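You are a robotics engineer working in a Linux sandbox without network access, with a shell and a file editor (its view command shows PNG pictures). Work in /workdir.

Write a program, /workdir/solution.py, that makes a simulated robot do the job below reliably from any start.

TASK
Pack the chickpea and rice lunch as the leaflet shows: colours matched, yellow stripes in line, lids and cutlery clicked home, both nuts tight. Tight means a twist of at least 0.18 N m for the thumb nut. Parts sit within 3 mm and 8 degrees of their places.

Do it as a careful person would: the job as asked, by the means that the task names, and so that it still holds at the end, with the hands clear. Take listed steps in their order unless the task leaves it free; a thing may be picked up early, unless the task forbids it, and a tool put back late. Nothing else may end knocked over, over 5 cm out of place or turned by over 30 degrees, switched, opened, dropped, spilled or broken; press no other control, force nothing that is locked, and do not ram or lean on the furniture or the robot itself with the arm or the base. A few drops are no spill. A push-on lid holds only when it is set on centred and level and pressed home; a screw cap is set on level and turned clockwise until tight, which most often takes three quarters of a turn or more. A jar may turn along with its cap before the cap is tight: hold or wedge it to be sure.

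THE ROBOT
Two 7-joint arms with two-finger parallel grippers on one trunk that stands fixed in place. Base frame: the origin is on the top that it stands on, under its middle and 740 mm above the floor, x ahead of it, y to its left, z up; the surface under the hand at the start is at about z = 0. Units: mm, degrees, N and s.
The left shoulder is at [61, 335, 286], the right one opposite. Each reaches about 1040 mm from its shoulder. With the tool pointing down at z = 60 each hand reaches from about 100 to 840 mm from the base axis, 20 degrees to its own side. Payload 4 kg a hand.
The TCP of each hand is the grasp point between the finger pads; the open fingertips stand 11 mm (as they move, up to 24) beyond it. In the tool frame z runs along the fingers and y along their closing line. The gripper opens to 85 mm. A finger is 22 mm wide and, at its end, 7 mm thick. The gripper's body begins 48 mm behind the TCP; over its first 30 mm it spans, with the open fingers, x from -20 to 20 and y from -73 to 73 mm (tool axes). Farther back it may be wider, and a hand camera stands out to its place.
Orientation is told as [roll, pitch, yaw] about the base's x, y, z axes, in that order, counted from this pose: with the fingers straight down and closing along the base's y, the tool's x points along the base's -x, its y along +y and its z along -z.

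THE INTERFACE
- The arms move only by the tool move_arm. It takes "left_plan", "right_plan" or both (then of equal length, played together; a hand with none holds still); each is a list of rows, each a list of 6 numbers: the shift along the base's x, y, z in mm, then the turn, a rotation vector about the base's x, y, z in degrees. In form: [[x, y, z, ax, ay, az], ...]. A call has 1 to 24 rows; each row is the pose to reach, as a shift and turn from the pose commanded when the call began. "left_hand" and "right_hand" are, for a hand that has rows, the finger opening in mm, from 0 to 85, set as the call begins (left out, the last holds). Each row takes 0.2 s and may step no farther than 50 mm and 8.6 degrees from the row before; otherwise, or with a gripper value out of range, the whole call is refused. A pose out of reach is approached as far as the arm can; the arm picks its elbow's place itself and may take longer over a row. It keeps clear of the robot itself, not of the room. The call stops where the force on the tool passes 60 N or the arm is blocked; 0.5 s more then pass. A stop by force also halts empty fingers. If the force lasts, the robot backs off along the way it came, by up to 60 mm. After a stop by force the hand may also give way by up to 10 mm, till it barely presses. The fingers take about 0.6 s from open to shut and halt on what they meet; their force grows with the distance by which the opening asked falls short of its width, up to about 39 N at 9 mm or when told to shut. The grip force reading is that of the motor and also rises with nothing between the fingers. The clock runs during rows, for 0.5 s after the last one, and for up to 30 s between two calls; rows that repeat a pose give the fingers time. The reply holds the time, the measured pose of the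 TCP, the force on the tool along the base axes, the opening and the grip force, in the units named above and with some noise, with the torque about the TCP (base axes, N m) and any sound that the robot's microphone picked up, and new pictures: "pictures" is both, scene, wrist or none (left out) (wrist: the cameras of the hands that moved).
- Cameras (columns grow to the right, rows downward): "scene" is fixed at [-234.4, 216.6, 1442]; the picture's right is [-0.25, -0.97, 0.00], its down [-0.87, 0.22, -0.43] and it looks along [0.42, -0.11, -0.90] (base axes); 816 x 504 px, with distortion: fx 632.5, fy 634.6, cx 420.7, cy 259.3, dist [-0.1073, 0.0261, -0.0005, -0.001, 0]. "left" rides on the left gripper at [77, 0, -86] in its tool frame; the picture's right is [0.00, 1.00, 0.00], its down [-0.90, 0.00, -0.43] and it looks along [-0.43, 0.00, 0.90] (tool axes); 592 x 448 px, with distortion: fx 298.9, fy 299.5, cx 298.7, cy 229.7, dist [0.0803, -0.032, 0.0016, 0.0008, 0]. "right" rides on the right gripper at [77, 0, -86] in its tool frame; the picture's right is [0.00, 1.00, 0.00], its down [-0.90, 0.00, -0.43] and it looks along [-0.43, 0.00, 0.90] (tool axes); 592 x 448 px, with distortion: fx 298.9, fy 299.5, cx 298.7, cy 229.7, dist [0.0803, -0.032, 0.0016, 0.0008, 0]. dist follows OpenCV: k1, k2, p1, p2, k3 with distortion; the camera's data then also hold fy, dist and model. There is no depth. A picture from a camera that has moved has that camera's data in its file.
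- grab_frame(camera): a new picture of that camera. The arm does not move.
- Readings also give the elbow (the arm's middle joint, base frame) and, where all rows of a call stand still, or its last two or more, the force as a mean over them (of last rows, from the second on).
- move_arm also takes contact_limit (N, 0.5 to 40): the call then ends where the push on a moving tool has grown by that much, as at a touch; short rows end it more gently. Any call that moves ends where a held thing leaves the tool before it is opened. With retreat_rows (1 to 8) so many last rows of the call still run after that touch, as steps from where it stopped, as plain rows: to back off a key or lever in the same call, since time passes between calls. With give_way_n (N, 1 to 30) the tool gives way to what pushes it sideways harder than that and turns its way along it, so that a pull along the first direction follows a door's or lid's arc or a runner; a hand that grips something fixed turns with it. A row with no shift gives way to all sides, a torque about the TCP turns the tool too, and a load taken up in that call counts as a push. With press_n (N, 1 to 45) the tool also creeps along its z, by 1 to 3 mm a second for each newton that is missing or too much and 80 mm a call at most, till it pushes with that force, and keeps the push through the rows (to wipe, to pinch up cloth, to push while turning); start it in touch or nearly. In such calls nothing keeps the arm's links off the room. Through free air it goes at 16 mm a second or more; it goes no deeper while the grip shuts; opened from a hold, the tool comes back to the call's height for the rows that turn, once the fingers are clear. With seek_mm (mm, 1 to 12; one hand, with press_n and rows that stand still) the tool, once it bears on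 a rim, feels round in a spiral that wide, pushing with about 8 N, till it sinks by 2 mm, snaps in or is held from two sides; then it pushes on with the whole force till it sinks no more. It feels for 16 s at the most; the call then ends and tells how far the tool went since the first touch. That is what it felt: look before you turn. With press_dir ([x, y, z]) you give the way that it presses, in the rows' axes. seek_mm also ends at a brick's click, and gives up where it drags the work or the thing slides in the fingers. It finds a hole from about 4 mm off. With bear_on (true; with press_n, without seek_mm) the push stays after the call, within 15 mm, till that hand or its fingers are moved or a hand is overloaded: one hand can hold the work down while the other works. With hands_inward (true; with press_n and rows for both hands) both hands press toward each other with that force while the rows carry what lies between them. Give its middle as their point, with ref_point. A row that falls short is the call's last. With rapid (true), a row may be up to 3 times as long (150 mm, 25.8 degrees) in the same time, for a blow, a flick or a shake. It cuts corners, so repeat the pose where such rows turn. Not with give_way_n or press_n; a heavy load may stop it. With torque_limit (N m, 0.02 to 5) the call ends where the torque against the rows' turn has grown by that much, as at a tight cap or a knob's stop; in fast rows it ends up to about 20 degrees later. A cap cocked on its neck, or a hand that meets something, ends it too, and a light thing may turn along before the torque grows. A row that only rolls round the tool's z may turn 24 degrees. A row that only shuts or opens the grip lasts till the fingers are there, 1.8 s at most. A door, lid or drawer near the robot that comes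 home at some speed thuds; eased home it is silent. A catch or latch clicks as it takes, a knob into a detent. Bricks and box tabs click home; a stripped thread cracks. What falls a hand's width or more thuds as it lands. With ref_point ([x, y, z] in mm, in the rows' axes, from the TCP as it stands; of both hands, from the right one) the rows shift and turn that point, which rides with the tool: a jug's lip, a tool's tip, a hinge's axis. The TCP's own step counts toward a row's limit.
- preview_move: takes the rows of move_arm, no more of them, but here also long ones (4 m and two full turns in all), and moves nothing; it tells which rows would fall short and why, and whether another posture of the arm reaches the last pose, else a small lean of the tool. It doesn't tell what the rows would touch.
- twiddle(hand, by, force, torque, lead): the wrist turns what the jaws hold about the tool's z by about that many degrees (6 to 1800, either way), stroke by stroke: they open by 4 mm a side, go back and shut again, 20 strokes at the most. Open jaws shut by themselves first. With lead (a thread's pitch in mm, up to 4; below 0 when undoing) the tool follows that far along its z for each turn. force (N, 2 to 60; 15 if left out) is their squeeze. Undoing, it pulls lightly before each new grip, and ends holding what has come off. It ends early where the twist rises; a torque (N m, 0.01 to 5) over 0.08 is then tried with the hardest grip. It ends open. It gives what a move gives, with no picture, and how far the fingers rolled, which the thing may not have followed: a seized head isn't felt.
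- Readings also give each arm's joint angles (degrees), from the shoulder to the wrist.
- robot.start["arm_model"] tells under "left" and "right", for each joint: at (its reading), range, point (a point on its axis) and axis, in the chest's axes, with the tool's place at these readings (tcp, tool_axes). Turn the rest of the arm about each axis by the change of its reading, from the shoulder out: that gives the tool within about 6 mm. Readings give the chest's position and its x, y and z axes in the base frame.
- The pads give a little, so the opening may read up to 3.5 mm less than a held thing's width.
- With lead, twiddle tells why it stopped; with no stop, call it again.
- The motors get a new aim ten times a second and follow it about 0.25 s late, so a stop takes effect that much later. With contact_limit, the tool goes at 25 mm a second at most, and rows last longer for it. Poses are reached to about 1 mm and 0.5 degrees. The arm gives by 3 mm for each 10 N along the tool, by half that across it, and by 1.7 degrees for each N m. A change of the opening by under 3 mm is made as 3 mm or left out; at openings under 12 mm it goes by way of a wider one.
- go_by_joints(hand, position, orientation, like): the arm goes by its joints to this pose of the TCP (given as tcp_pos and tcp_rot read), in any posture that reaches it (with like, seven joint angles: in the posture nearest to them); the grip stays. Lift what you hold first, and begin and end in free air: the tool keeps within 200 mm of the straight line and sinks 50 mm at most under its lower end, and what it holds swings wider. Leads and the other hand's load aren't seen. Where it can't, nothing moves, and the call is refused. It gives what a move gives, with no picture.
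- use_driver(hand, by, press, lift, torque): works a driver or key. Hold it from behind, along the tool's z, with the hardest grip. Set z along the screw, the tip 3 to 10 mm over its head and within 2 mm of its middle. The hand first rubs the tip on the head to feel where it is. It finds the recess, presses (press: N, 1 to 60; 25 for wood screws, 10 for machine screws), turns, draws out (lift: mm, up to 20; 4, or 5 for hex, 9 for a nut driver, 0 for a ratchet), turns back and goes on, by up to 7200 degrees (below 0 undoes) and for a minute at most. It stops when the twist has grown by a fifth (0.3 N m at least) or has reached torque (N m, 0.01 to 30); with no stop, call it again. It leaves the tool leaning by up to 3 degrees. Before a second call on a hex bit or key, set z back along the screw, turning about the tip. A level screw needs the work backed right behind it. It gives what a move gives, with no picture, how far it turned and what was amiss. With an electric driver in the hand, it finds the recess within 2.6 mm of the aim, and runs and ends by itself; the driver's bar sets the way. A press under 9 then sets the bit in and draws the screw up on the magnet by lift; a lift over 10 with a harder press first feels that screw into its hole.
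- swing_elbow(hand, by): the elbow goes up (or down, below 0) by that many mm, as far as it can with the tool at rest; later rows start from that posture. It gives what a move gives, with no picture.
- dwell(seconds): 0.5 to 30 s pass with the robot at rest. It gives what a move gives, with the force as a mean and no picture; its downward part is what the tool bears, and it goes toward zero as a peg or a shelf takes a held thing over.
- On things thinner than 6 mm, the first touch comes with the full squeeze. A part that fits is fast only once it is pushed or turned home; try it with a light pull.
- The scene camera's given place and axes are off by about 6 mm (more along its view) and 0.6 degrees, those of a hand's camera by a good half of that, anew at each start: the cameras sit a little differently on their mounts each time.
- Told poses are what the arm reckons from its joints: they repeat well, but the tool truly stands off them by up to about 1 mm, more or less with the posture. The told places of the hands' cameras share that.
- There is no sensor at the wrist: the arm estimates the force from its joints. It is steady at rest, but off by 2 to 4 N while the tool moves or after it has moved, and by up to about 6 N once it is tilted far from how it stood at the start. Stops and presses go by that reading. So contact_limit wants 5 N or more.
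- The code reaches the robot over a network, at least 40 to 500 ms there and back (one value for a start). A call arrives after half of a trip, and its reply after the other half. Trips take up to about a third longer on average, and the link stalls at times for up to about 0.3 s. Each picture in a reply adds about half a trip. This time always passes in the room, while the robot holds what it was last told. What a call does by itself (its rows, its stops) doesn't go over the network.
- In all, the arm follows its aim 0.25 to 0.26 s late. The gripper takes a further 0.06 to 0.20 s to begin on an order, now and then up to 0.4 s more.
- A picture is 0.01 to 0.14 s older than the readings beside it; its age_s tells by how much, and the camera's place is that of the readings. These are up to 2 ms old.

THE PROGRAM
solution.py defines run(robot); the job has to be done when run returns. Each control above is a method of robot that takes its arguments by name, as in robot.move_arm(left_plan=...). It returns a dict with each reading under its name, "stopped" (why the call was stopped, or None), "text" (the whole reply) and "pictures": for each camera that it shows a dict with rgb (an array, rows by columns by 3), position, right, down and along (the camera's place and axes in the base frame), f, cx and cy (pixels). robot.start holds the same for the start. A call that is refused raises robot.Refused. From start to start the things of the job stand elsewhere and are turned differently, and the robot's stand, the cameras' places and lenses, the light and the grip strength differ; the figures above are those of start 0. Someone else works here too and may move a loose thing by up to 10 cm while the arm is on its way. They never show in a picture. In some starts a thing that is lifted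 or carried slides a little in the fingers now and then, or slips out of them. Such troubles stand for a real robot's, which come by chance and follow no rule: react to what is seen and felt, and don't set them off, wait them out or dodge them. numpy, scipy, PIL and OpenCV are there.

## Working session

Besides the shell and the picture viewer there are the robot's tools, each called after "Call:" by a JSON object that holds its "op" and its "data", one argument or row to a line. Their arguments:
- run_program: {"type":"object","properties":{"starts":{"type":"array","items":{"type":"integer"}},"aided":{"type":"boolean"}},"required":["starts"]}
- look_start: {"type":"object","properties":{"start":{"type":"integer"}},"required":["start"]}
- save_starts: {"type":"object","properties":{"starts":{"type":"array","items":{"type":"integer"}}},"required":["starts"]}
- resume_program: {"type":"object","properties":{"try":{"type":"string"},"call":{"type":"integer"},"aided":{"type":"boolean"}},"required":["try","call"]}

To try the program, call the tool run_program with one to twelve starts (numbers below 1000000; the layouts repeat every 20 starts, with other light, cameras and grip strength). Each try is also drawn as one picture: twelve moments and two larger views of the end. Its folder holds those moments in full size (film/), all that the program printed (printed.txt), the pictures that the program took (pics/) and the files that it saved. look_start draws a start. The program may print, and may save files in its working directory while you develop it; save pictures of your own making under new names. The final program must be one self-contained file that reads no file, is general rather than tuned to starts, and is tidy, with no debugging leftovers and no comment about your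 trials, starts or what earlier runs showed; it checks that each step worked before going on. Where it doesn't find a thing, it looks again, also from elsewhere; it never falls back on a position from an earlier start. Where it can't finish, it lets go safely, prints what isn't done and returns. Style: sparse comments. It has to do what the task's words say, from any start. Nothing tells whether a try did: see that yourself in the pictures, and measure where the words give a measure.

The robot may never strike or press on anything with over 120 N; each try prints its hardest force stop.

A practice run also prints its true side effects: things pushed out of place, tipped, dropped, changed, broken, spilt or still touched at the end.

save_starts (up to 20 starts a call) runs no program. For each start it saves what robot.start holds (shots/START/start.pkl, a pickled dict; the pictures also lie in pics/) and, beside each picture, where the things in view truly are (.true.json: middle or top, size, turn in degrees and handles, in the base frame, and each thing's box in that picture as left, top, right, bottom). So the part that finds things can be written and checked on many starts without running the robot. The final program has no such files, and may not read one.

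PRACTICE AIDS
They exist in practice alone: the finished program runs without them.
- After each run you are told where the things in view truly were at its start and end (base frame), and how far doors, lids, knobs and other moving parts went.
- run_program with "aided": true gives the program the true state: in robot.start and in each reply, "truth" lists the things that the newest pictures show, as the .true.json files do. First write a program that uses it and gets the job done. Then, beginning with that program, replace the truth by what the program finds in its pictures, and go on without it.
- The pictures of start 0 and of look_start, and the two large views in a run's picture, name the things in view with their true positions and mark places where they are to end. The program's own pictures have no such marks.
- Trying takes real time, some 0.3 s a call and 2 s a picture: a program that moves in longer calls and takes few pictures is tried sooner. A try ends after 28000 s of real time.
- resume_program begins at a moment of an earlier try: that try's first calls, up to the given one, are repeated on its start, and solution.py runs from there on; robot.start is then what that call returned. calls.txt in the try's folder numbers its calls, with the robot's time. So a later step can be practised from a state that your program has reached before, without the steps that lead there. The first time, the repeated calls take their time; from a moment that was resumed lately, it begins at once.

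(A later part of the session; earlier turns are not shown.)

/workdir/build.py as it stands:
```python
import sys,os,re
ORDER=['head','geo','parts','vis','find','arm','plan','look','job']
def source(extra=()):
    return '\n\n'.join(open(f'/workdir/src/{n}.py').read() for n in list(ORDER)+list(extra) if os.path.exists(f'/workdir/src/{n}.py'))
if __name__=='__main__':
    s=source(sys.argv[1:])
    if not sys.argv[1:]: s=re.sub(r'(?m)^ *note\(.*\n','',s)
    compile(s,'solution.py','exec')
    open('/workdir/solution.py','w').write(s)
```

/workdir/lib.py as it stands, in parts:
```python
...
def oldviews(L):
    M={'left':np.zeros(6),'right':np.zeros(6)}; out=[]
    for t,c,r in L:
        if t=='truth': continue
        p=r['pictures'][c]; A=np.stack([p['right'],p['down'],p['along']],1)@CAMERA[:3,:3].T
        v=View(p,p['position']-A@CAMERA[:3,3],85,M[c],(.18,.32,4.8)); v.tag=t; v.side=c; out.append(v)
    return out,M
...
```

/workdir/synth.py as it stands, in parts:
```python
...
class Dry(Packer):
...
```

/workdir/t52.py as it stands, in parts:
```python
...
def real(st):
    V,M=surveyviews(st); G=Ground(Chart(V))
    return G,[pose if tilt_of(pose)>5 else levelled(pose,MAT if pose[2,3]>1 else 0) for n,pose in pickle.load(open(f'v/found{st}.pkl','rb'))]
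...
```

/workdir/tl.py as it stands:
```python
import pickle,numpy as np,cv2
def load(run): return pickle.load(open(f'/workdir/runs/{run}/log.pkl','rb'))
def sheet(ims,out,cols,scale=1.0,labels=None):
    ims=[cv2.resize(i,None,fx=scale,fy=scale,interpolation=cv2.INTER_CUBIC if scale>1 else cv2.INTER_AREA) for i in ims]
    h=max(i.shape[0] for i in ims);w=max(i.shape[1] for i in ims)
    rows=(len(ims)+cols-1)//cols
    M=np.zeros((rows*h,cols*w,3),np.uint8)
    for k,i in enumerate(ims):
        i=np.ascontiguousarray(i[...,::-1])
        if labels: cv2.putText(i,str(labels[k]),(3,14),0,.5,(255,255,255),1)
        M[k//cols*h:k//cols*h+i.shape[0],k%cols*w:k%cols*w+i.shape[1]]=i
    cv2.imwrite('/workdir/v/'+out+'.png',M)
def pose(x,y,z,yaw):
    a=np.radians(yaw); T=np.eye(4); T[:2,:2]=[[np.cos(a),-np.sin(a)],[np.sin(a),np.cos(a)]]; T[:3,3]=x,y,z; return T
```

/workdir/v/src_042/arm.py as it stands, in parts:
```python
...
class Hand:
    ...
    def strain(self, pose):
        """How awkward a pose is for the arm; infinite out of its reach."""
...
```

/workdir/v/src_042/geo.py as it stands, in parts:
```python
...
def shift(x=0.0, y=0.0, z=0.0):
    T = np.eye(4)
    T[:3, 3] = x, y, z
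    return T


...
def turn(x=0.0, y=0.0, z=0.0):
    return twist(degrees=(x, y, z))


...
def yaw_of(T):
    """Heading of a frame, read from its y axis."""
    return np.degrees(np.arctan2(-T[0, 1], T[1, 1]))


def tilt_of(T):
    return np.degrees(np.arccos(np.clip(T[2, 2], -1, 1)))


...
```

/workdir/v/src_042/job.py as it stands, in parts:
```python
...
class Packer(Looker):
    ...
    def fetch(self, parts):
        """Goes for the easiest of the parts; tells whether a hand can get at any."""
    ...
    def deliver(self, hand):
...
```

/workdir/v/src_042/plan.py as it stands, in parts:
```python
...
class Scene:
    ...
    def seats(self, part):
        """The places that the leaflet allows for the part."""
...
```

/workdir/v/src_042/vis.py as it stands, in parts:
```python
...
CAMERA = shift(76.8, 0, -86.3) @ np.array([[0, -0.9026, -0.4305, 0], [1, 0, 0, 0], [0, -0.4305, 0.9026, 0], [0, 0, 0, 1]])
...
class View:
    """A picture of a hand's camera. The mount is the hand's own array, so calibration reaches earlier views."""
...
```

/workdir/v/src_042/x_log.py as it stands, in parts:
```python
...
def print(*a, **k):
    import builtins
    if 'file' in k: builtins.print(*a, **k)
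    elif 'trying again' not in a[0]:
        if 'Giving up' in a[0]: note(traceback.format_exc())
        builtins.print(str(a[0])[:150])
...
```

```bash
cd /workdir && export OMP_NUM_THREADS=1 OPENBLAS_NUM_THREADS=1 && cat > t57.py <<'E'
import sys,glob,json,cv2,numpy as np
from lib import *
run=sys.argv[1]; a,b=int(sys.argv[2]),int(sys.argv[3]); ims=[]
for f in sorted(glob.glob(f'runs/{run}/pics/*.json')):
    if 'scene' in f: continue
    n=int(f.split('/')[-1][:3])
    if not a<=n<=b: continue
    p=json.load(open(f)); p['rgb']=cv2.imread(f[:-4]+'png')[...,::-1]
    A=np.stack([p['right'],p['down'],p['along']],1)@CAMERA[:3,:3].T
    v=View(p,np.array(p['position'])-A@CAMERA[:3,3],85,np.zeros(6),(.18,.32,4.8))
    T=v.tool; im=np.ascontiguousarray(cv2.resize(p['rgb'],None,fx=.5,fy=.5,interpolation=cv2.INTER_AREA))
    cv2.putText(im,f"{f.split('/')[-1][:5]} {T[0,3]:.0f} {T[1,3]:.0f} {T[2,3]:.0f} y{yaw_of(T):.0f} t{180-tilt_of(T):.0f}",(3,14),0,.45,(255,255,0),1); ims.append(im)
while len(ims)%6: ims.append(0*ims[0])
cv2.imwrite('v/a.png',np.vstack([np.hstack(ims[k:k+6]) for k in range(0,len(ims),6)])[...,::-1])
E
ls runs/043_start143/pics | grep png | tr '\n' ' '; python3 t57.py 043_start143 17 200; awk '{printf "%s:%s%s ", $1,$2,substr($4,1,1)}' runs/043_start143/calls.txt | cut -c1-6000
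```

```text
000_left.png 000_right.png 000_scene.png 016_left.png 018_left.png 020_left.png 023_left.png 025_left.png 034_right.png 036_right.png 038_right.png 041_right.png 049_left.png 051_left.png 053_left.png 056_left.png 058_left.png 066_right.png 068_right.png 070_right.png 073_right.png 076_right.png 078_right.png 081_right.png 083_right.png 091_left.png 093_left.png 096_left.png 099_left.png 103_left.png 105_left.png 112_left.png 113_left.png 116_left.png 119_left.png 133_left.png 142_right.png 144_right.png 150_right.png 154_right.png 157_right.png 162_right.png 164_right.png 170_right.png 176_right.png 178_right.png 182_right.png 184_right.png 189_right.png 192_right.png 196_right.png 198_right.png 208_left.png 210_left.png 216_left.png 218_left.png 229_right.png 231_right.png 241_left.png 243_left.png 252_right.png 254_right.png 264_left.png 266_left.png 272_left.png 273_left.png 280_left.png 284_left.png 286_left.png 288_left.png 290_left.png 292_left.png 295_left.png 297_left.png 299_left.png 301_left.png 303_left.png 305_left.png 307_left.png 309_left.png 314_left.png 317_left.png 320_left.png 322_left.png 324_left.png 331_right.png 333_right.png 335_right.png 337_right.png 339_right.png 345_right.png 350_right.png 356_right.png 362_left.png 364_left.png 366_left.png 369_left.png 371_left.png 377_right.png 379_right.png 381_right.png 383_right.png 385_right.png 391_right.png 396_right.png 402_right.png 408_left.png 410_left.png 412_left.png 414_left.png 417_left.png 423_right.png 425_right.png 427_right.png 429_right.png 431_right.png 436_right.png 1:1.1m 2:5.1g 3:10.4m 4:12.0m 5:13.0m 6:15.7g 7:21.1m 8:22.7m 9:22.7p 10:28.1m 11:30.1m 12:30.2p 13:33.0m 14:33.1p 15:35.8m 16:35.9p 17:38.5m 18:38.6p 19:41.4m 20:41.5p 21:46.9m 22:48.4m 23:48.5p 24:53.9m 25:55.9m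 26:56.0p 27:58.7m 28:58.8p 29:61.4m 30:61.5p 31:64.1m 32:65.0p 33:70.4m 34:72.2m 35:72.3p 36:77.7m 37:78.6m 38:78.7p 39:81.5m 40:81.6p 41:84.4m 42:84.5p 43:87.3m 44:87.4p 45:90.2m 46:90.3p 47:95.7m 48:95.8p 49:101.1m 50:102.3m 51:102.4p 52:105.2m 53:105.3p 54:107.8m 55:108.0p 56:110.5m 57:130.0p 58:135.0m 59:135.1p 60:139.5m 61:139.6p 62:144.0m 63:144.1p 64:148.5m 65:149.3p 66:155.4m 67:156.8m 68:156.9p 69:162.5m 70:164.0m 71:164.1p 72:168.5m 73:168.6p 74:173.0m 75:174.9s 76:175.0p 77:179.4m 78:181.9p 79:187.3m 80:188.1m 81:188.2p 82:189.7m 83:190.6p 84:191.9m 85:192.0p 86:192.0p 87:193.0m 88:195.0m 89:196.7m 90:198.7m 91:198.8p 92:203.2m 93:203.5p 94:205.8m 95:207.0m 96:209.1m 97:209.9m 98:211.9m 99:212.7m 100:214.8m 101:215.6m 102:217.7m 103:219.3m 104:220.5m 105:221.7m 106:221.8p 107:223.5m 108:224.5p 109:230.0m 110:230.8m 111:231.0p 112:237.1m 113:242.5m 114:243.9m 115:244.0p 116:246.2m 117:247.0p 118:248.9m 119:249.0p 120:249.0p 121:250.0m 122:252.0m 123:252.2p 124:257.5m 125:259.1m 126:259.2p 127:264.7m 128:266.3m 129:268.9p 130:269.0p 131:274.6m 132:275.7m 133:275.9p 134:277.2m 135:277.7p 136:277.8p 137:278.3p 138:278.5p 139:279.0p 140:280.7m 141:281.4p 142:281.5p 143:286.9m 144:292.4m 145:293.8m 146:293.9p 147:295.7m 148:296.4p 149:296.4p 150:297.0p 151:298.8m 152:298.9p 153:300.6m 154:301.3p 155:301.4p 156:301.9p 157:307.5m 158:311.0m 159:311.1p 160:312.5m 161:313.3p 162:313.4p 163:314.1p 164:315.7m 165:315.8p 166:317.4m 167:318.1p 168:318.2p 169:319.1p 170:325.3m 171:331.4m 172:333.8m 173:333.9p 174:339.2m 175:340.6m 176:340.7p 177:342.5m 178:342.9p 179:343.0p 180:343.7p 181:349.1m 182:352.8m 183:353.0p 184:354.4m 185:354.7p 186:354.8p 187:355.6p 188:360.7m 189:360.8p 190:360.9p 191:361.8p 192:367.9m 193:374.1m 194:375.9m 195:376.0p 196:377.7m 197:378.6p 198:378.7p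 199:379.6p 200:385.7m 201:391.1m 202:393.4m 203:393.5p 204:399.0m 205:399.7m 206:399.9p 207:401.2m 208:401.7p 209:401.9p 210:402.7p 211:407.9m 212:408.1p 213:413.6m 214:419.1m 215:420.9m 216:421.0p 217:422.8m 218:423.6p 219:423.7p 220:424.5p 221:429.9m 222:435.3m 223:436.8m 224:436.9p 225:442.4m 226:443.2m 227:443.3p 228:444.7m 229:445.1p 230:446.4m 231:446.4p 232:446.5p 233:447.4m 234:449.5m 235:451.1m 236:453.1m 237:453.9p 238:456.4m 239:456.5p 240:462.1m 241:463.2m 242:465.1s 243:465.2p 244:470.5m 245:472.1m 246:474.5p 247:477.9m 248:478.0p 249:480.6m 250:481.0p 251:483.6m 252:483.8p 253:486.4m 254:486.8p 255:489.4m 256:489.6p 257:492.1m 258:492.5p 259:495.1m 260:495.2p 261:497.8m 262:498.2p 263:500.8m 264:500.9p 265:503.5m 266:503.9p 267:506.6m 268:506.7p 269:509.3m 270:509.6p 271:515.0m 272:520.4m 273:523.1m 274:525.7s 275:525.8p 276:528.6m 277:530.3s 278:530.4p 279:533.2m 280:533.3p 281:535.9m 282:536.0p 283:538.8m 284:538.9p 285:544.3m 286:547.1m 287:547.2p 288:552.5m 289:555.7m 290:555.8p 291:558.6m 292:558.7p 293:561.3m 294:561.4p 295:564.0m 296:568.0p 297:573.0m 298:573.1p 299:573.2p 300:578.6m 301:583.9m 302:585.1m 303:587.5p 304:587.6p 305:593.1m 306:598.5m 307:599.6m 308:599.7p 309:599.9p 310:605.2m 311:610.6m 312:611.8m 313:613.8p 314:619.6m 315:624.7m 316:624.8p 317:630.2m 318:632.1m 319:632.3p 320:635.0m 321:635.2p 322:637.9m 323:638.2p 324:640.7m 325:640.9p 326:643.6m 327:643.8p 328:649.2m 329:650.7m 330:650.8p 331:656.2m 332:658.2m 333:658.3p 334:661.1m 335:661.2p 336:663.8m 337:663.9p 338:666.4m 339:670.5p 340:674.5m 341:674.6p 342:674.8p 343:680.1m 344:685.5m 345:686.7m 346:689.1p 347:689.2p 348:694.6m 349:700.0m 350:701.2m 351:701.3p 352:701.4p 353:706.8m 354:712.1m 355:713.3m 356:715.7p 357:721.8m 358:727.8m 359:727.9p 360:733.2m 361:734.2m 362:734.3p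 363:737.1m 364:737.2p 365:740.0m 366:740.1p 367:742.9m 368:745.6s 369:745.6p 370:748.4m 371:748.5p 372:753.9m 373:754.0p 374:759.4m 375:760.6m 376:760.7p 377:763.5m 378:763.6p 379:766.1m 380:766.3p 381:768.9m 382:773.3p 383:776.5m 384:776.6p 385:776.8p 386:782.1m 387:787.5m 388:788.7m 389:790.9p 390:796.3m 391:801.5m 
```

View /workdir/v/a.png

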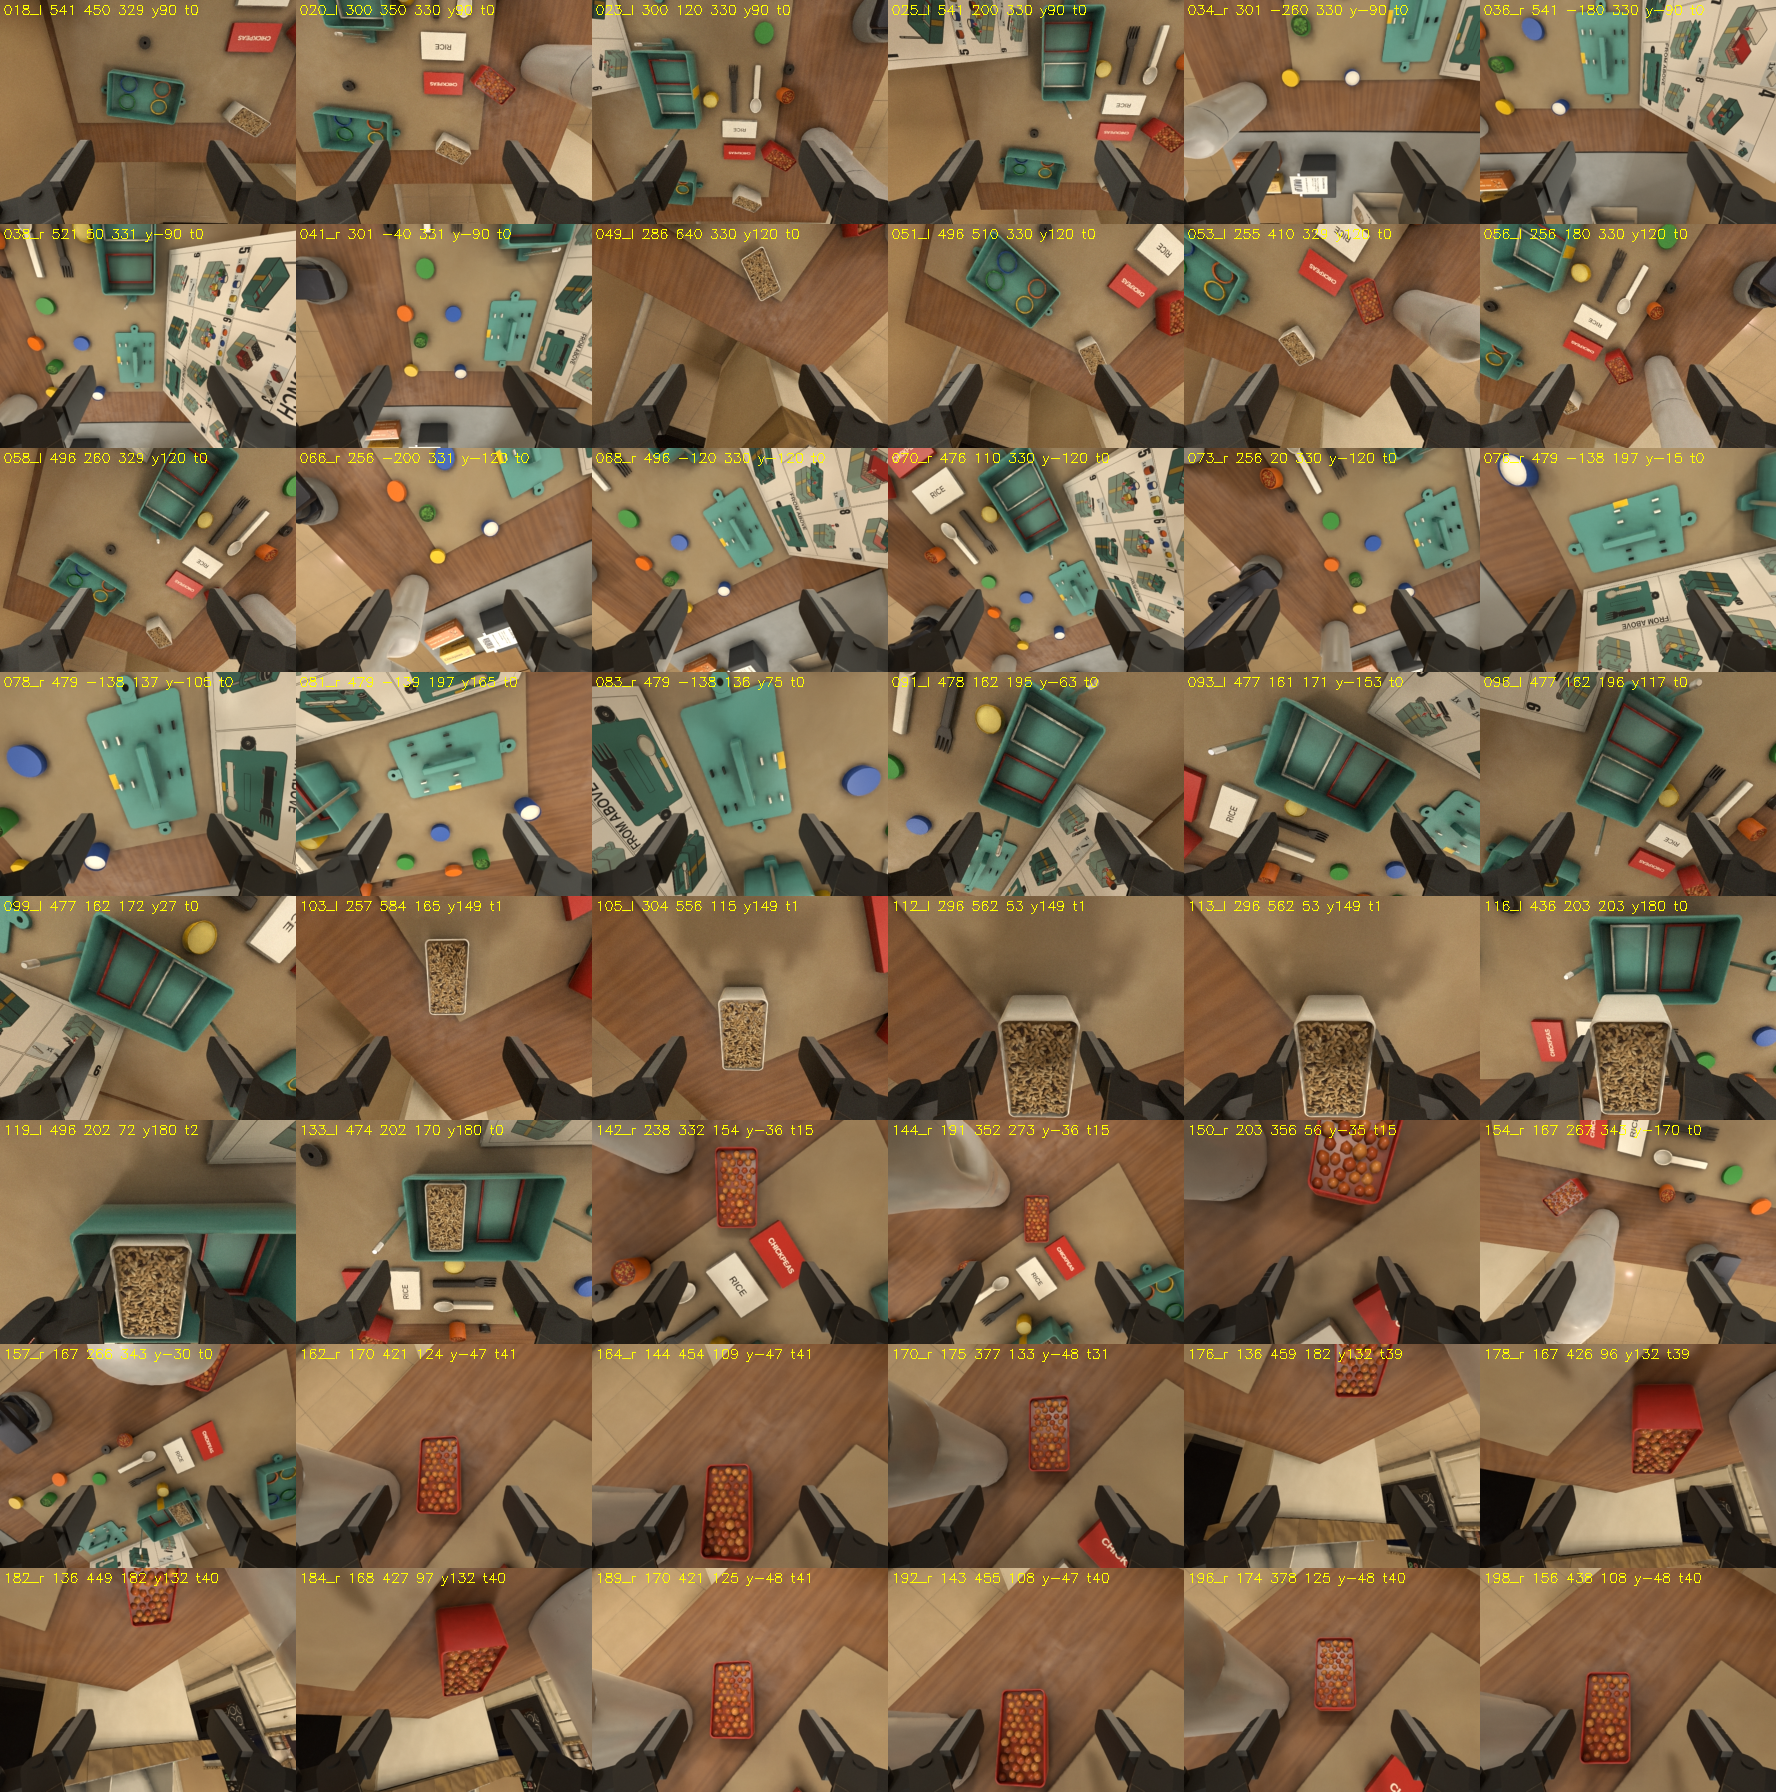

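```bash
cd /workdir && export OMP_NUM_THREADS=1 OPENBLAS_NUM_THREADS=1 && python3 t57.py 043_start143 200 350; cat synth.py; cat t52.py
```

```text
from lib import *
import lib, sys
from scipy.spatial import cKDTree
from multiprocessing import Pool
OBS={}
for st in range(20):
    F=pickle.load(open(f'v/found{st}.pkl','rb')); deep=F[0][1]
    frame=shift(*deep[:2,3])@turn(z=wrap(yaw_of(deep)+90,180))
    for k,(n,p) in zip(kit(),F): OBS.setdefault(k.name if k.kind in('tub','lid') else k.kind,[]).append(inv(frame)@p)
def rest(part,pose,level):
    pts=np.vstack([apply(s.at,np.c_[s.points*f,np.full(len(s.points),s.low)]) for s in part.solids if not s.hole for f in (1,.8,.6,.4,.2)])
    c=np.r_[0,0,part.height/2]
    if len(set(level(apply(pose,pts))))==1: return levelled(pose,level(apply(pose,pts))[0])
    best=None
    for ax in ('x','y'):
        for a in sorted(np.arange(-24,24.1,1),key=abs):
            P=shift(*pose[:2,3])@turn(**{ax:a})@turn(z=yaw_of(pose)); w=apply(P,pts); P[2,3]=(level(w)-w[:,2]).max()
            h=apply(P,c)[2]
            if best is None or h<best[0]-1e-6: best=(h,P)
    return best[1]
def layout(seed,X=None):
    r=np.random.default_rng(seed)
    X=X or r.choice([423,473,473,473]); Y=r.choice([60,110,160,160,160,210]); D=shift(X+r.normal(0,3),Y+r.normal(0,8))
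    G=Ground.__new__(Ground); G.chart=c=Chart([]); dx,dy=D[:2,3]
    foot,left,right=dx+93,dy-5,dy-433
    G.backdrop=[(Solid([(foot,0),(foot+200,0),(foot+200,290),(foot+90,290)],-left,-right,at=turn(x=90)),np.eye(4))]
    G.beyond=(c.x>foot)&(c.y<left+.5*(c.x-foot))
    on=(c.x>dx-284)&(c.x<dx+190)&(abs(c.y-dy)<436); G.bare=~on; G.mat=on&~G.beyond
    K=kit(); P=[shift(dx,dy,MAT)@turn(z=-90+180*(r.random()<.15)+r.normal(0,.7))]; pts=[apply(P[0],K[0].skin)[:,:2]]
    for k in K[1:]:
        O=OBS[k.name if k.kind in('tub','lid') else k.kind]; xy=np.array([o[:2,3] for o in O])
        for t in range(2000):
            o=O[r.integers(len(O))]; q=np.clip(o[:2,3]+r.normal(0,12+t/20,2),xy.min(0)-8,xy.max(0)+8)
            yaw=yaw_of(o)+r.normal(0,10)+180*r.integers(2) if k.kind=='cover' or r.random()<.3 else r.uniform(0,360)
            p=D@shift(*q,MAT)@turn(z=yaw); w=apply(p,k.skin)[:,:2]
            if (w[:,0]>foot-5)[w[:,1]<left+5].any() or min(np.hypot(*(w-(60,s*332)).T).min() for s in(1,-1))<62: continue
            T=cKDTree(w); hull=cv2.convexHull(np.float32(w))
            if all(T.query(a)[0].min()>13 and cv2.pointPolygonTest(hull,tuple(map(float,a.mean(0))),0)<0 and cv2.pointPolygonTest(cv2.convexHull(np.float32(a)),tuple(map(float,w.mean(0))),0)<0 for a in pts): break
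        else: return layout(seed+100000,X)
        P.append(rest(k,p,G.level)); pts.append(w)
    return G,P
class R:
    start=pickle.load(open('shots/0/start.pkl','rb'))
    class Refused(Exception): pass
class FakeHand(Hand):
    gap=85
    def read(s,n):
        if n=='joint angles': return [0]*7
        if n=='finger_gap': return GRIPS[s.load.kind][0] if s.load else s.gap
        return super().read(n)
    def wound(s): return s.polar(s.aim)[3]
    def raise_elbow(s): pass
    def reaches(s,path):
        s.job.paths.append((s.side,path)); return True
    def play(s,poses,opening=None,look=False,**o):
        if opening is not None: s.gap=opening
        s.aim=s.pose=poses[-1]; s.heard=False
    def follow(s,path,opening=None,look=False,step=42.):
        if opening is not None: s.gap=opening
        J=s.job
        for p in paced(path,step)[::2]:
            d=J.room(p,s.read('finger_gap'),s.load or J.target)
            if d<1:
                import inspect
                sk=apply(p,hand_skin(round(s.read('finger_gap')))); fx=[k for k,(so,at) in enumerate(J.fixtures) if so.clearance(at,sk).min()<1]
                who=min((q for q in J.standing(s.load or J.target)),key=lambda q:min(so.clearance(q.pose,sk).min() for so in q.solids)).name
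                ph=[f.function for f in inspect.stack()[1:4]]
                J.log.append(f'HIT {J.target.name}/{fx or who} {ph} {s.side} {d:.0f} {np.round(p[:3,3]).astype(int)} y{yaw_of(p):.0f} t{180-tilt_of(p):.0f}'); break
        s.aim=s.pose=path[-1]
        if look: return s.view()
    def view(s):
        s.seen=copy.copy(VIEW); s.seen.tool=s.pose; s.seen.gap=int(s.read('finger_gap')); s.seen.load=[]; return s.seen
VIEW=View(R.start['pictures']['left'],(0,0,0),85,np.zeros(6),np.zeros(3))
class Dry(Packer):
    def __init__(s,seed,X=None):
        super().__init__(R); s.hands=[FakeHand(R,'left'),FakeHand(R,'right')]; s.log=[]; s.paths=[]; s.target=s.deep
        for h in s.hands: h.job=s; h.aim=h.pose=h.park
        s.ground,P=layout(seed,X); s.fixtures+=s.ground.backdrop
        for p,q in zip(s.parts,P): p.pose=q
        s.first=P
    def take_stock(s):
        for hand,part in ((s.hands[1],s.cover),(s.hands[0],s.deep)): s.look_round(hand,part.pose,((320,196),(230,136),(140,196),(50,136)))
    def inspect(s,hand,part,grip):
        s.target=part
        for up,back in ((110,45),(60,-10)):
            v=s.travel(hand,s.viewpoint(hand,part.pose@grip,up,back),85,look=True)
        sh=shown(v,part,part.pose,s.obstacles(part,part.pose))
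        if sh<.3: s.log.append(f'unseen {part.name} {sh:.2f}')
    def grasp(s,hand,part,grip,skew):
        width,pose=GRIPS[part.kind][0],part.pose@skew@grip
        s.travel(hand,raised(pose,60),width+14); hand.go(raised(pose,25)); hand.play([pose]); hand.reaches([raised(pose,60),pose])
        hand.load,hand.hold=part,inv(grip); part.lose(part.pose)
        s.set_aside=tilt_of(part.last if part.kind=='nut' else skew)>1; hand.play([raised(pose,25)])
    def put_down(s,hand):
        s.log.append(f'down {hand.load.name}'); part=hand.load; pose=s.clearing(hand)@inv(hand.hold)
        with s.attempt(hand,part,pose): s.travel(hand,raised(pose,60)); hand.play([pose])
        s.release(hand); part.pose=levelled(part.pose,MAT)
    def check_hold(s,h,v): return True
    def measure_box(s,v): return True
    def measure_seat(s,*a): pass
    def lower(s,hand,seat): hand.play([seat.pose@inv(hand.hold)])
    def press(s,h): return True
    def run_down(s,hand,seat):
        nut=hand.load; hand.load,nut.pose=None,seat.pose; s.packed.append(nut); hand.play([raised(hand.aim,40)])
    def tighten_both(s): pass
    def check_seat(s,hand,part,seat):
        part.pose=seat.pose; s.travel(hand,s.viewpoint(hand,tool(*seat.pose[:3,3],yaw_of(hand.aim)),100,0),85); s.packed.append(part)
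    def make_room(s,part):
        s.log.append(f'ROOM {part.name}{np.round(part.pose[:2,3]).astype(int)}t{tilt_of(part.pose):.0f}'); super().make_room(part)
    def locate(s,part): part.pose=part.last
    def report(s,t): s.log.append('T:'+str(t))
def one(a):
    t0=time.time(); J=Dry(*a)
    try: J.pack(); ok='ok'
    except Trouble as t: ok='FAIL '+str(t)
    L=[l for k,l in enumerate(J.log) if l not in J.log[:k]]
    return a[0],ok,np.round(J.first[0][:2,3]).astype(int),len(J.log),L,time.time()-t0
if __name__=='__main__':
    a,b=map(int,sys.argv[1:3]); X=int(sys.argv[3]) if len(sys.argv)>3 else None
    for seed,ok,d,n,L,t in Pool(2).imap(one,[(k,X) for k in range(a,b)]): print(seed,ok,d,n,f'{t:.0f}s','; '.join(L)[:400],flush=True)
from synth import *
import synth
ROOM={'counter':block(-400,107,645,1200,0,255),'sheet':block(-400,76,700,1000,0,515),'carton':block(310,620,-1200,-675,0,295)}
def real(st):
    V,M=surveyviews(st); G=Ground(Chart(V))
    return G,[pose if tilt_of(pose)>5 else levelled(pose,MAT if pose[2,3]>1 else 0) for n,pose in pickle.load(open(f'v/found{st}.pkl','rb'))]
def run1(st):
    if st<20: synth.layout=lambda seed,X=None: real(seed)
    else: synth.layout=L0
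    t0=time.time(); J=Dry(st)
    try: J.survey() ; J.pack(); J.travel(J.busy,J.busy.park); ok='ok'
    except Trouble as t: ok='FAIL '+str(t)
    low={k:(999,None) for k in ROOM}; rows=0
    for side,path in J.paths:
        P=paced(path); rows+=len(P)
        for p in P:
            if abs(p[1,3])>380:
                sk=apply(p,hand_skin(85)[::3])
                for k,s in ROOM.items(): low[k]=min(low[k],(round(s.clearance(np.eye(4),sk).min()),tuple(np.round(p[:3,3]).astype(int).tolist())),key=lambda a:a[0])
    L=[l for k,l in enumerate(J.log) if l not in J.log[:k]]
    return f"{st} {ok} rows {rows} {low} {'; '.join(L)[:200]} {time.time()-t0:.0f}s"
L0=synth.layout
if __name__=='__main__':
    for r in Pool(2).imap(run1,list(map(int,sys.argv[1:]))): print(r,flush=True)
```

View /workdir/v/a.png

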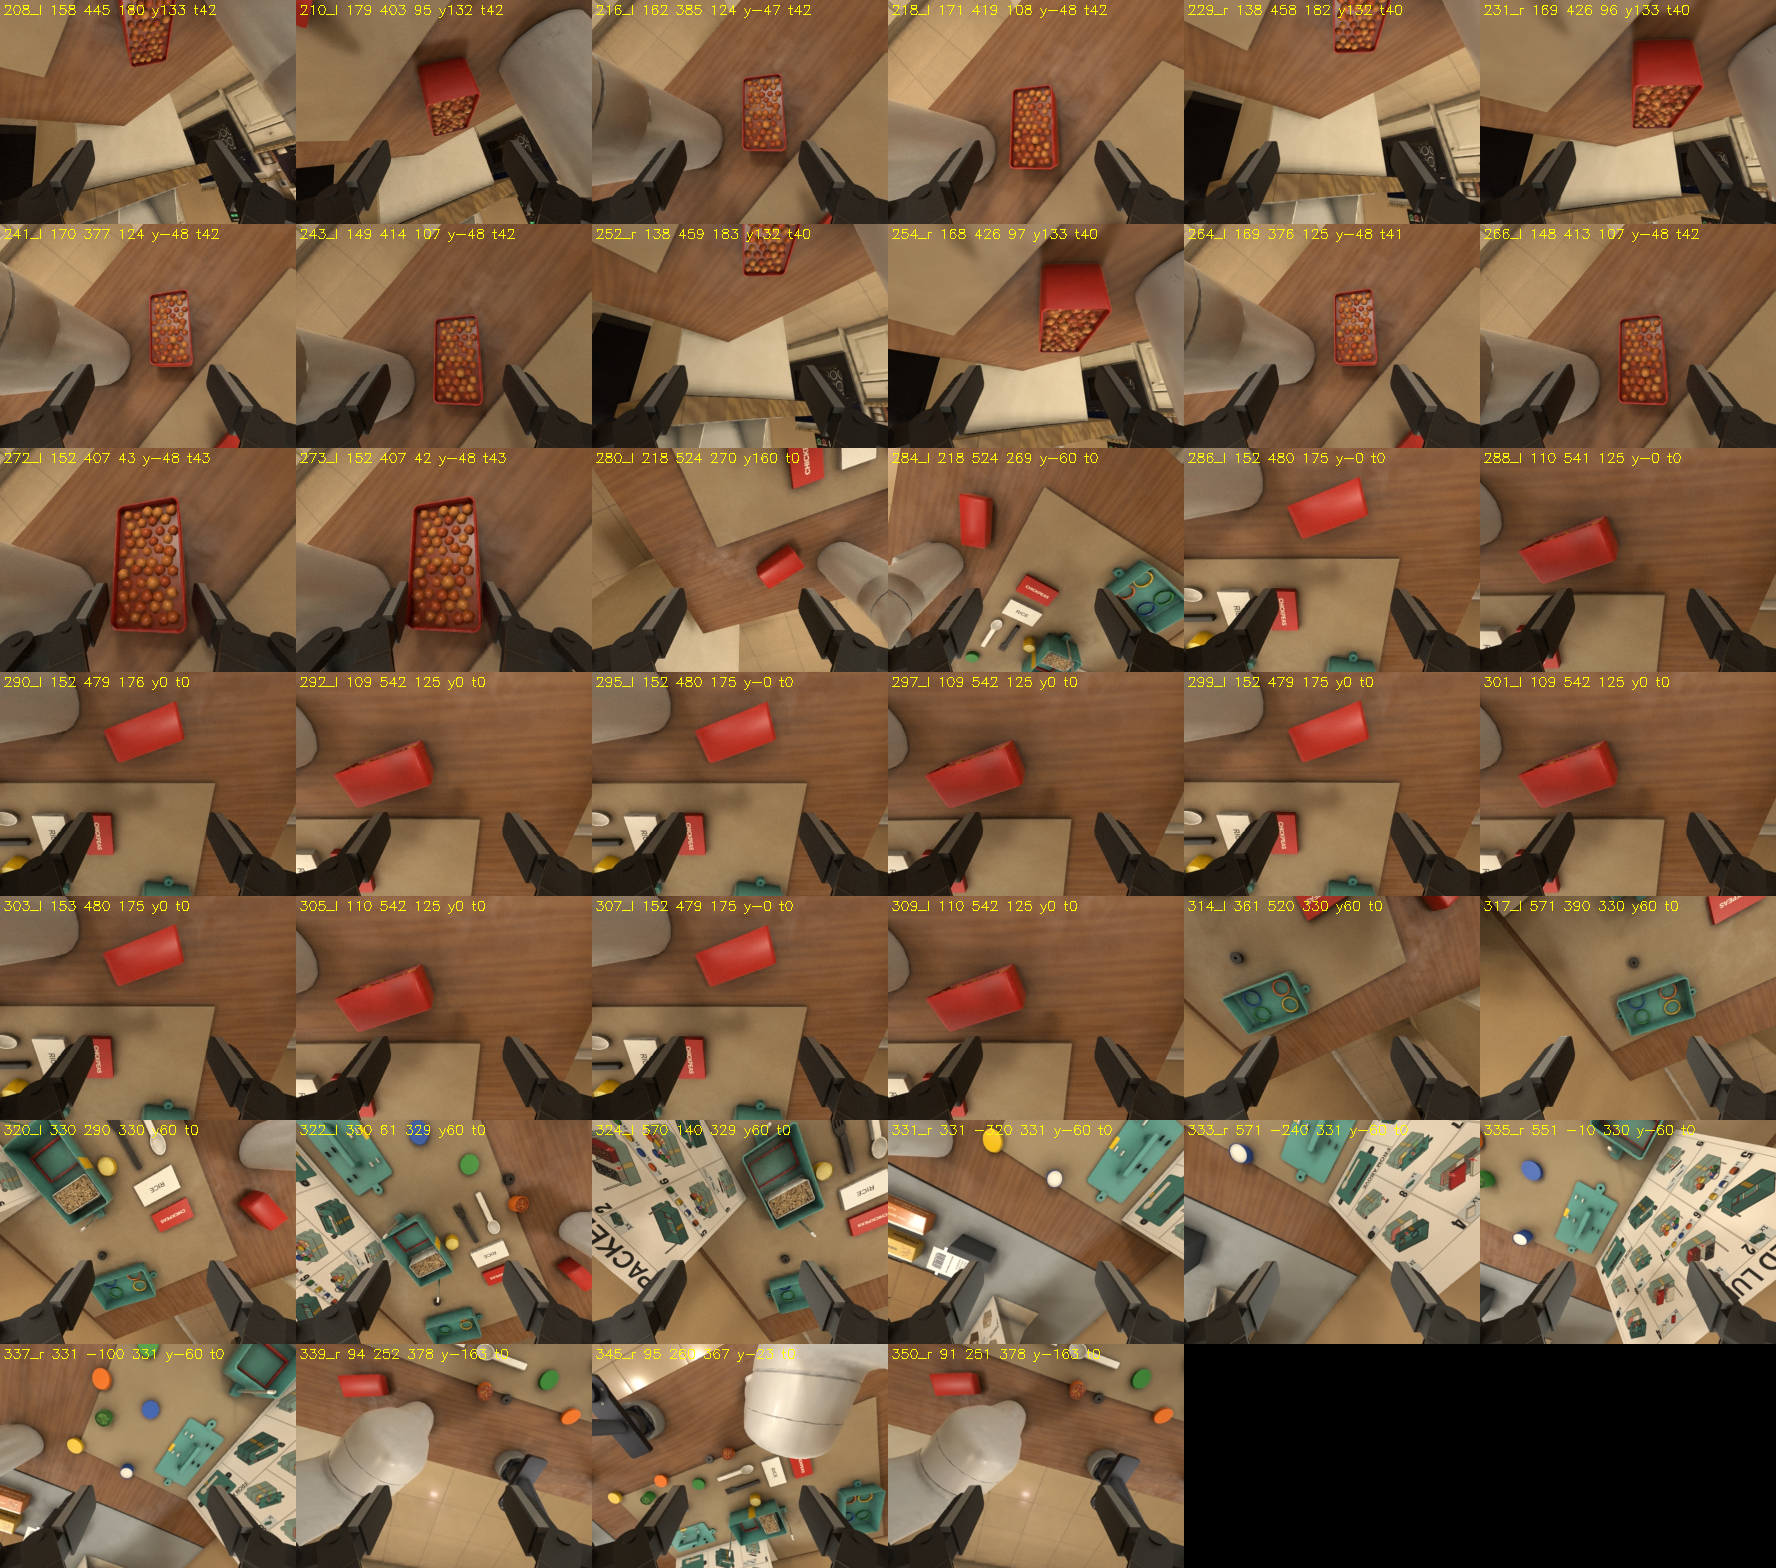

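```bash
cd /workdir && export OMP_NUM_THREADS=1 OPENBLAS_NUM_THREADS=1 && cat > t58.py <<'E'
from synth import *
import synth,t52
synth.layout=lambda seed,X=None: t52.real(seed)
J=Dry(3)
tub=next(p for p in J.parts if p.name=='red tub'); white=next(p for p in J.parts if p.name=='white tub')
white.pose=J.seats(white)[0].pose; J.packed.append(white)
tub.pose=shift(135,428,0)@turn(z=42)
f=lambda w:'[%.0f %.0f %.0f y%.0f t%.0f]'%(*w[:3,3],yaw_of(w),180-tilt_of(w))
J.fetch([tub]); J.deliver(J.busy)
for side,path in J.paths:
    h=J.hands[side=='right']
    print(side,len(path),f(path[0]),'->',f(path[-1]),'top',max(p[2,3] for p in path).round())
    if len(path)>2: print('    ',' '.join(f(p)+'%.0f'%min(99,h.strain(p)) for p in path[1:-1:max(1,len(path)//6)]))
print(J.log)
E
python3 t58.py
```

```text
right 56 [260 -750 380 y120 t0] -> [174 385 124 y-48 t40] top 380.0
     [260 -750 380 y120 t0]0 [442 -676 352 y150 t5]0 [608 -508 352 y-177 t13]0 [625 -256 316 y-144 t20]0 [590 14 292 y-111 t27]0 [432 269 172 y-77 t34]0
right 6 [174 385 124 y-48 t40] -> [156 445 109 y-48 t40] top 124.0
     [174 385 124 y-48 t40]0 [168 405 124 y-48 t40]0 [162 425 109 y-48 t40]0 [156 445 109 y-48 t40]0
right 5 [156 445 109 y-48 t40] -> [151 411 103 y-48 t40] top 331.0
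     [153 437 306 y-48 t40]1 [153 427 331 y-48 t40]1 [151 411 331 y-48 t40]1
right 2 [151 411 103 y-48 t40] -> [151 411 43 y-48 t40] top 103.0
right 10 [151 411 68 y-48 t40] -> [430 352 109 y-90 t40] top 200.0
     [151 411 150 y-48 t40]0 [190 410 175 y-54 t40]0 [230 408 200 y-60 t40]0 [270 402 200 y-66 t40]0 [311 394 200 y-72 t40]0 [351 383 200 y-78 t40]0 [391 369 200 y-84 t40]0 [430 352 200 y-90 t40]0
['down red tub']
```

```bash
cd /workdir && export OMP_NUM_THREADS=1 OPENBLAS_NUM_THREADS=1 && grep -n "fixtures\|passes(" src/*.py | cut -c1-170; cat src/x_scramble.py; cat src/x_lean.py
```

```text
src/job.py:159:        walls = self.fixtures + [(p.solids[0], p.pose) for p in self.standing(part)]
src/look.py:29:        path = hand.way(goal, lambda pose: self.passes(hand, pose, wary))
src/look.py:43:            if hand.berth(pose) > APART + 16 and self.passes(hand, pose):
src/look.py:69:            hand.follow(hand.route(hand.park, lambda pose: self.passes(hand, pose)), 85)
src/look.py:74:        self.fixtures += self.ground.backdrop
src/plan.py:93:        self.fixtures = [(solid, shift(y=side * y)) for side in (1, -1) for solid, y in
src/plan.py:131:        """The hand's least distance from the things and the fixtures, and its body's from the mat."""
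src/plan.py:140:        for solid, at in self.fixtures:
src/plan.py:149:    def passes(self, hand, pose, wary=False):
src/plan.py:150:        """Whether the hand and its load keep above the things and off the fixtures; if wary, above a moved box too."""
src/plan.py:165:        return all(s.clearance(at, points).min() > 10 for s, at in self.fixtures)
src/x_reach.py:18:                if min(so.clearance(at, apply(pose, hand_skin(60))).min() for so, at in J.fixtures) < 2: continue
src/x_resume.py:6:    g.leaflet = [(Solid(*_S['leaf'], at=turn(x=90)), np.eye(4))]; self.fixtures += g.leaflet
from scipy.spatial import cKDTree
_P3 = Packer
class Mover(_P3):
    force = place = None
    def choose(s, part, hands):
        return super().choose(part, hands) if s.force is None else s.force
    def clearing(s, hand):
        return super().clearing(hand) if s.place is None else s.place
    def free(s, part, T):
        w = apply(T, part.skin)[:, :2]
        if min(np.hypot(*(w - (60, k * 332)).T).min() for k in (1, -1)) < 62: return False
        return all(cKDTree(apply(p.pose, p.skin)[:, :2]).query(w)[0].min() > 13 and np.hypot(*(p.pose[:2, 3] - T[:2, 3])) > 30 for p in s.standing(part))
    def both(s, part, T):
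        offers = []; width = GRIPS[part.kind][0]
        level = copy.copy(part); level.pose = T
        for skew, hand, (cost, grip) in product([np.eye(4), *skews(level)], s.hands, grips(part)):
            cost += tilt_of(skew) + hand.strain(part.pose @ skew @ grip) + 0.3 * hand.strain(T @ skew @ grip)
            if cost < np.inf: offers.append((cost, hand, grip, skew))
        for cost, hand, grip, skew in sorted(offers, key=lambda o: o[0])[:150]:
            grip = raised(grip, min(2, max(0, 1.5 - s.headroom(part.pose @ skew @ grip, width))))
            if s.cost(hand, part, T @ skew @ grip, width + 12) + s.cost(hand, part, part.pose @ skew @ grip, width + 12) < np.inf:
                return Choice(cost, part, hand, grip, skew, None)
    def move(s, part, sample, hard):
        n = 0
        for k in range(3000):
            T = sample()
            if not s.free(part, T): continue
            n += 1
            if n > 25: break
            if not hard(part, T): continue
            c = s.both(part, T)
            if c is None: continue
            note('SCRAMBLE', part.name, T, c.hand.side, c.grip, tilt_of(c.skew))
            for _ in range(3):
                try:
                    if part.pose is None: s.locate(part)
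                    s.force = c
                    if not s.busy.load: s.fetch([part])
                    s.force, s.place = None, T @ c.skew
                    s.put_down(s.busy); s.place = None; part.pose = T; note('SCRAMBLE done'); return
                except (Trouble, s.robot.Refused) as trouble:
                    s.force = s.place = None; note('TROUBLE scramble', trouble)
            if s.busy.load: s.put_down(s.busy)
            return
        note('SCRAMBLE none', part.name, n)
class Packer(_P3):
    def pack(s):
        M = Mover(s.robot); M.take_stock()
        r = np.random.default_rng(int(abs(s.robot.start['left_tcp_pos'][1]) * 10)); P = {p.name: p for p in M.parts}
        dx, dy = M.deep.pose[:2, 3]
        def hard(part, T):
            keep, part.pose = part.pose, T
            M.setting = lambda *a: (0, None); c = M.choose(part, M.hands); del M.setting
            part.pose = keep
            return c.hand is not None and (apply(T @ c.skew @ c.grip, (0, 0, -WRIST))[0] < 70 or tilt_of(c.skew) > 1)
        M.move(P['fork'], lambda: shift(dx - 58 - r.uniform(42, 58), dy + r.uniform(-45, 45), MAT) @ turn(z=r.choice([90, -90]) + r.normal(0, 3)), lambda *a: True)
        for name in ('red tub', 'white lid'):
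            M.move(P[name], lambda: shift(r.uniform(112, 135), r.choice([r.uniform(215, 290), r.uniform(400, 470)]), 0) @ turn(z=r.uniform(0, 360)), hard)
        M.finish()
        note('SCRAMBLED')
        for h, m in zip(s.hands, M.hands): h.take(m.reply, moved=True)
        _JOB[:] = [s]
        super().pack()
_P3 = Packer
class Packer(_P3):
    force = None
    def choose(s, part, hands):
        if s.force is None: return super().choose(part, hands)
        by, x = s.force
        _, height, spots, headings = GRIPS[part.kind]
        pivot = shift(*spots[0], height + 4)
        skew = pivot @ twist(degrees=by * turn(z=headings[0])[:3, 0]) @ inv(pivot)
        offers = []
        for hand, (cost, grip) in product(hands, grips(part)):
            if x is not None and abs(apply(grip, (0, 0, 24))[0] - x) > 5: continue
            lift = max(0, 1.5 - s.headroom(part.pose @ skew @ grip, GRIPS[part.kind][0]))
            grip = raised(grip, min(lift, 2)); pose = part.pose @ skew @ grip
            offers.append((cost + hand.strain(pose) + 0.2 * (hand is not s.busy), hand, grip, pose))
        for cost, hand, grip, pose in sorted(offers, key=lambda o: o[0]):
            if cost + s.cost(hand, part, pose, GRIPS[part.kind][0] + 12) < np.inf: return Choice(cost, part, hand, grip, skew, None)
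        return Choice(np.inf, part)
    def pack(s):
        s.take_stock()
        P = {p.name: p for p in s.parts}
        for name, by, x in (('fork', 0, -46), ('fork', 15, None), ('fork', -15, None), ('fork', 8, None), ('fork', 15, 10), ('spoon', 0, 10), ('spoon', 15, None), ('spoon', -15, -54),
                            ('red tub', 15, None), ('white tub', -15, None), ('red lid', 6, None), ('white lid', -6, None)):
            part = P[name]; s.force = by, x; note('TEST', name, by, x)
            for k in range(3):
                try:
                    if part.pose is None: s.locate(part)
                    if not s.busy.load and not s.fetch([part]): note('TEST no grip'); break
                    if s.busy.load:
                        hand = s.busy
                        view = hand.go(raised(hand.aim, 40), look=True)
                        s.check_hold(hand, view)
                        s.put_down(hand); note('TEST done'); break
                except (Trouble, s.robot.Refused) as trouble:
                    s.report(trouble)
```

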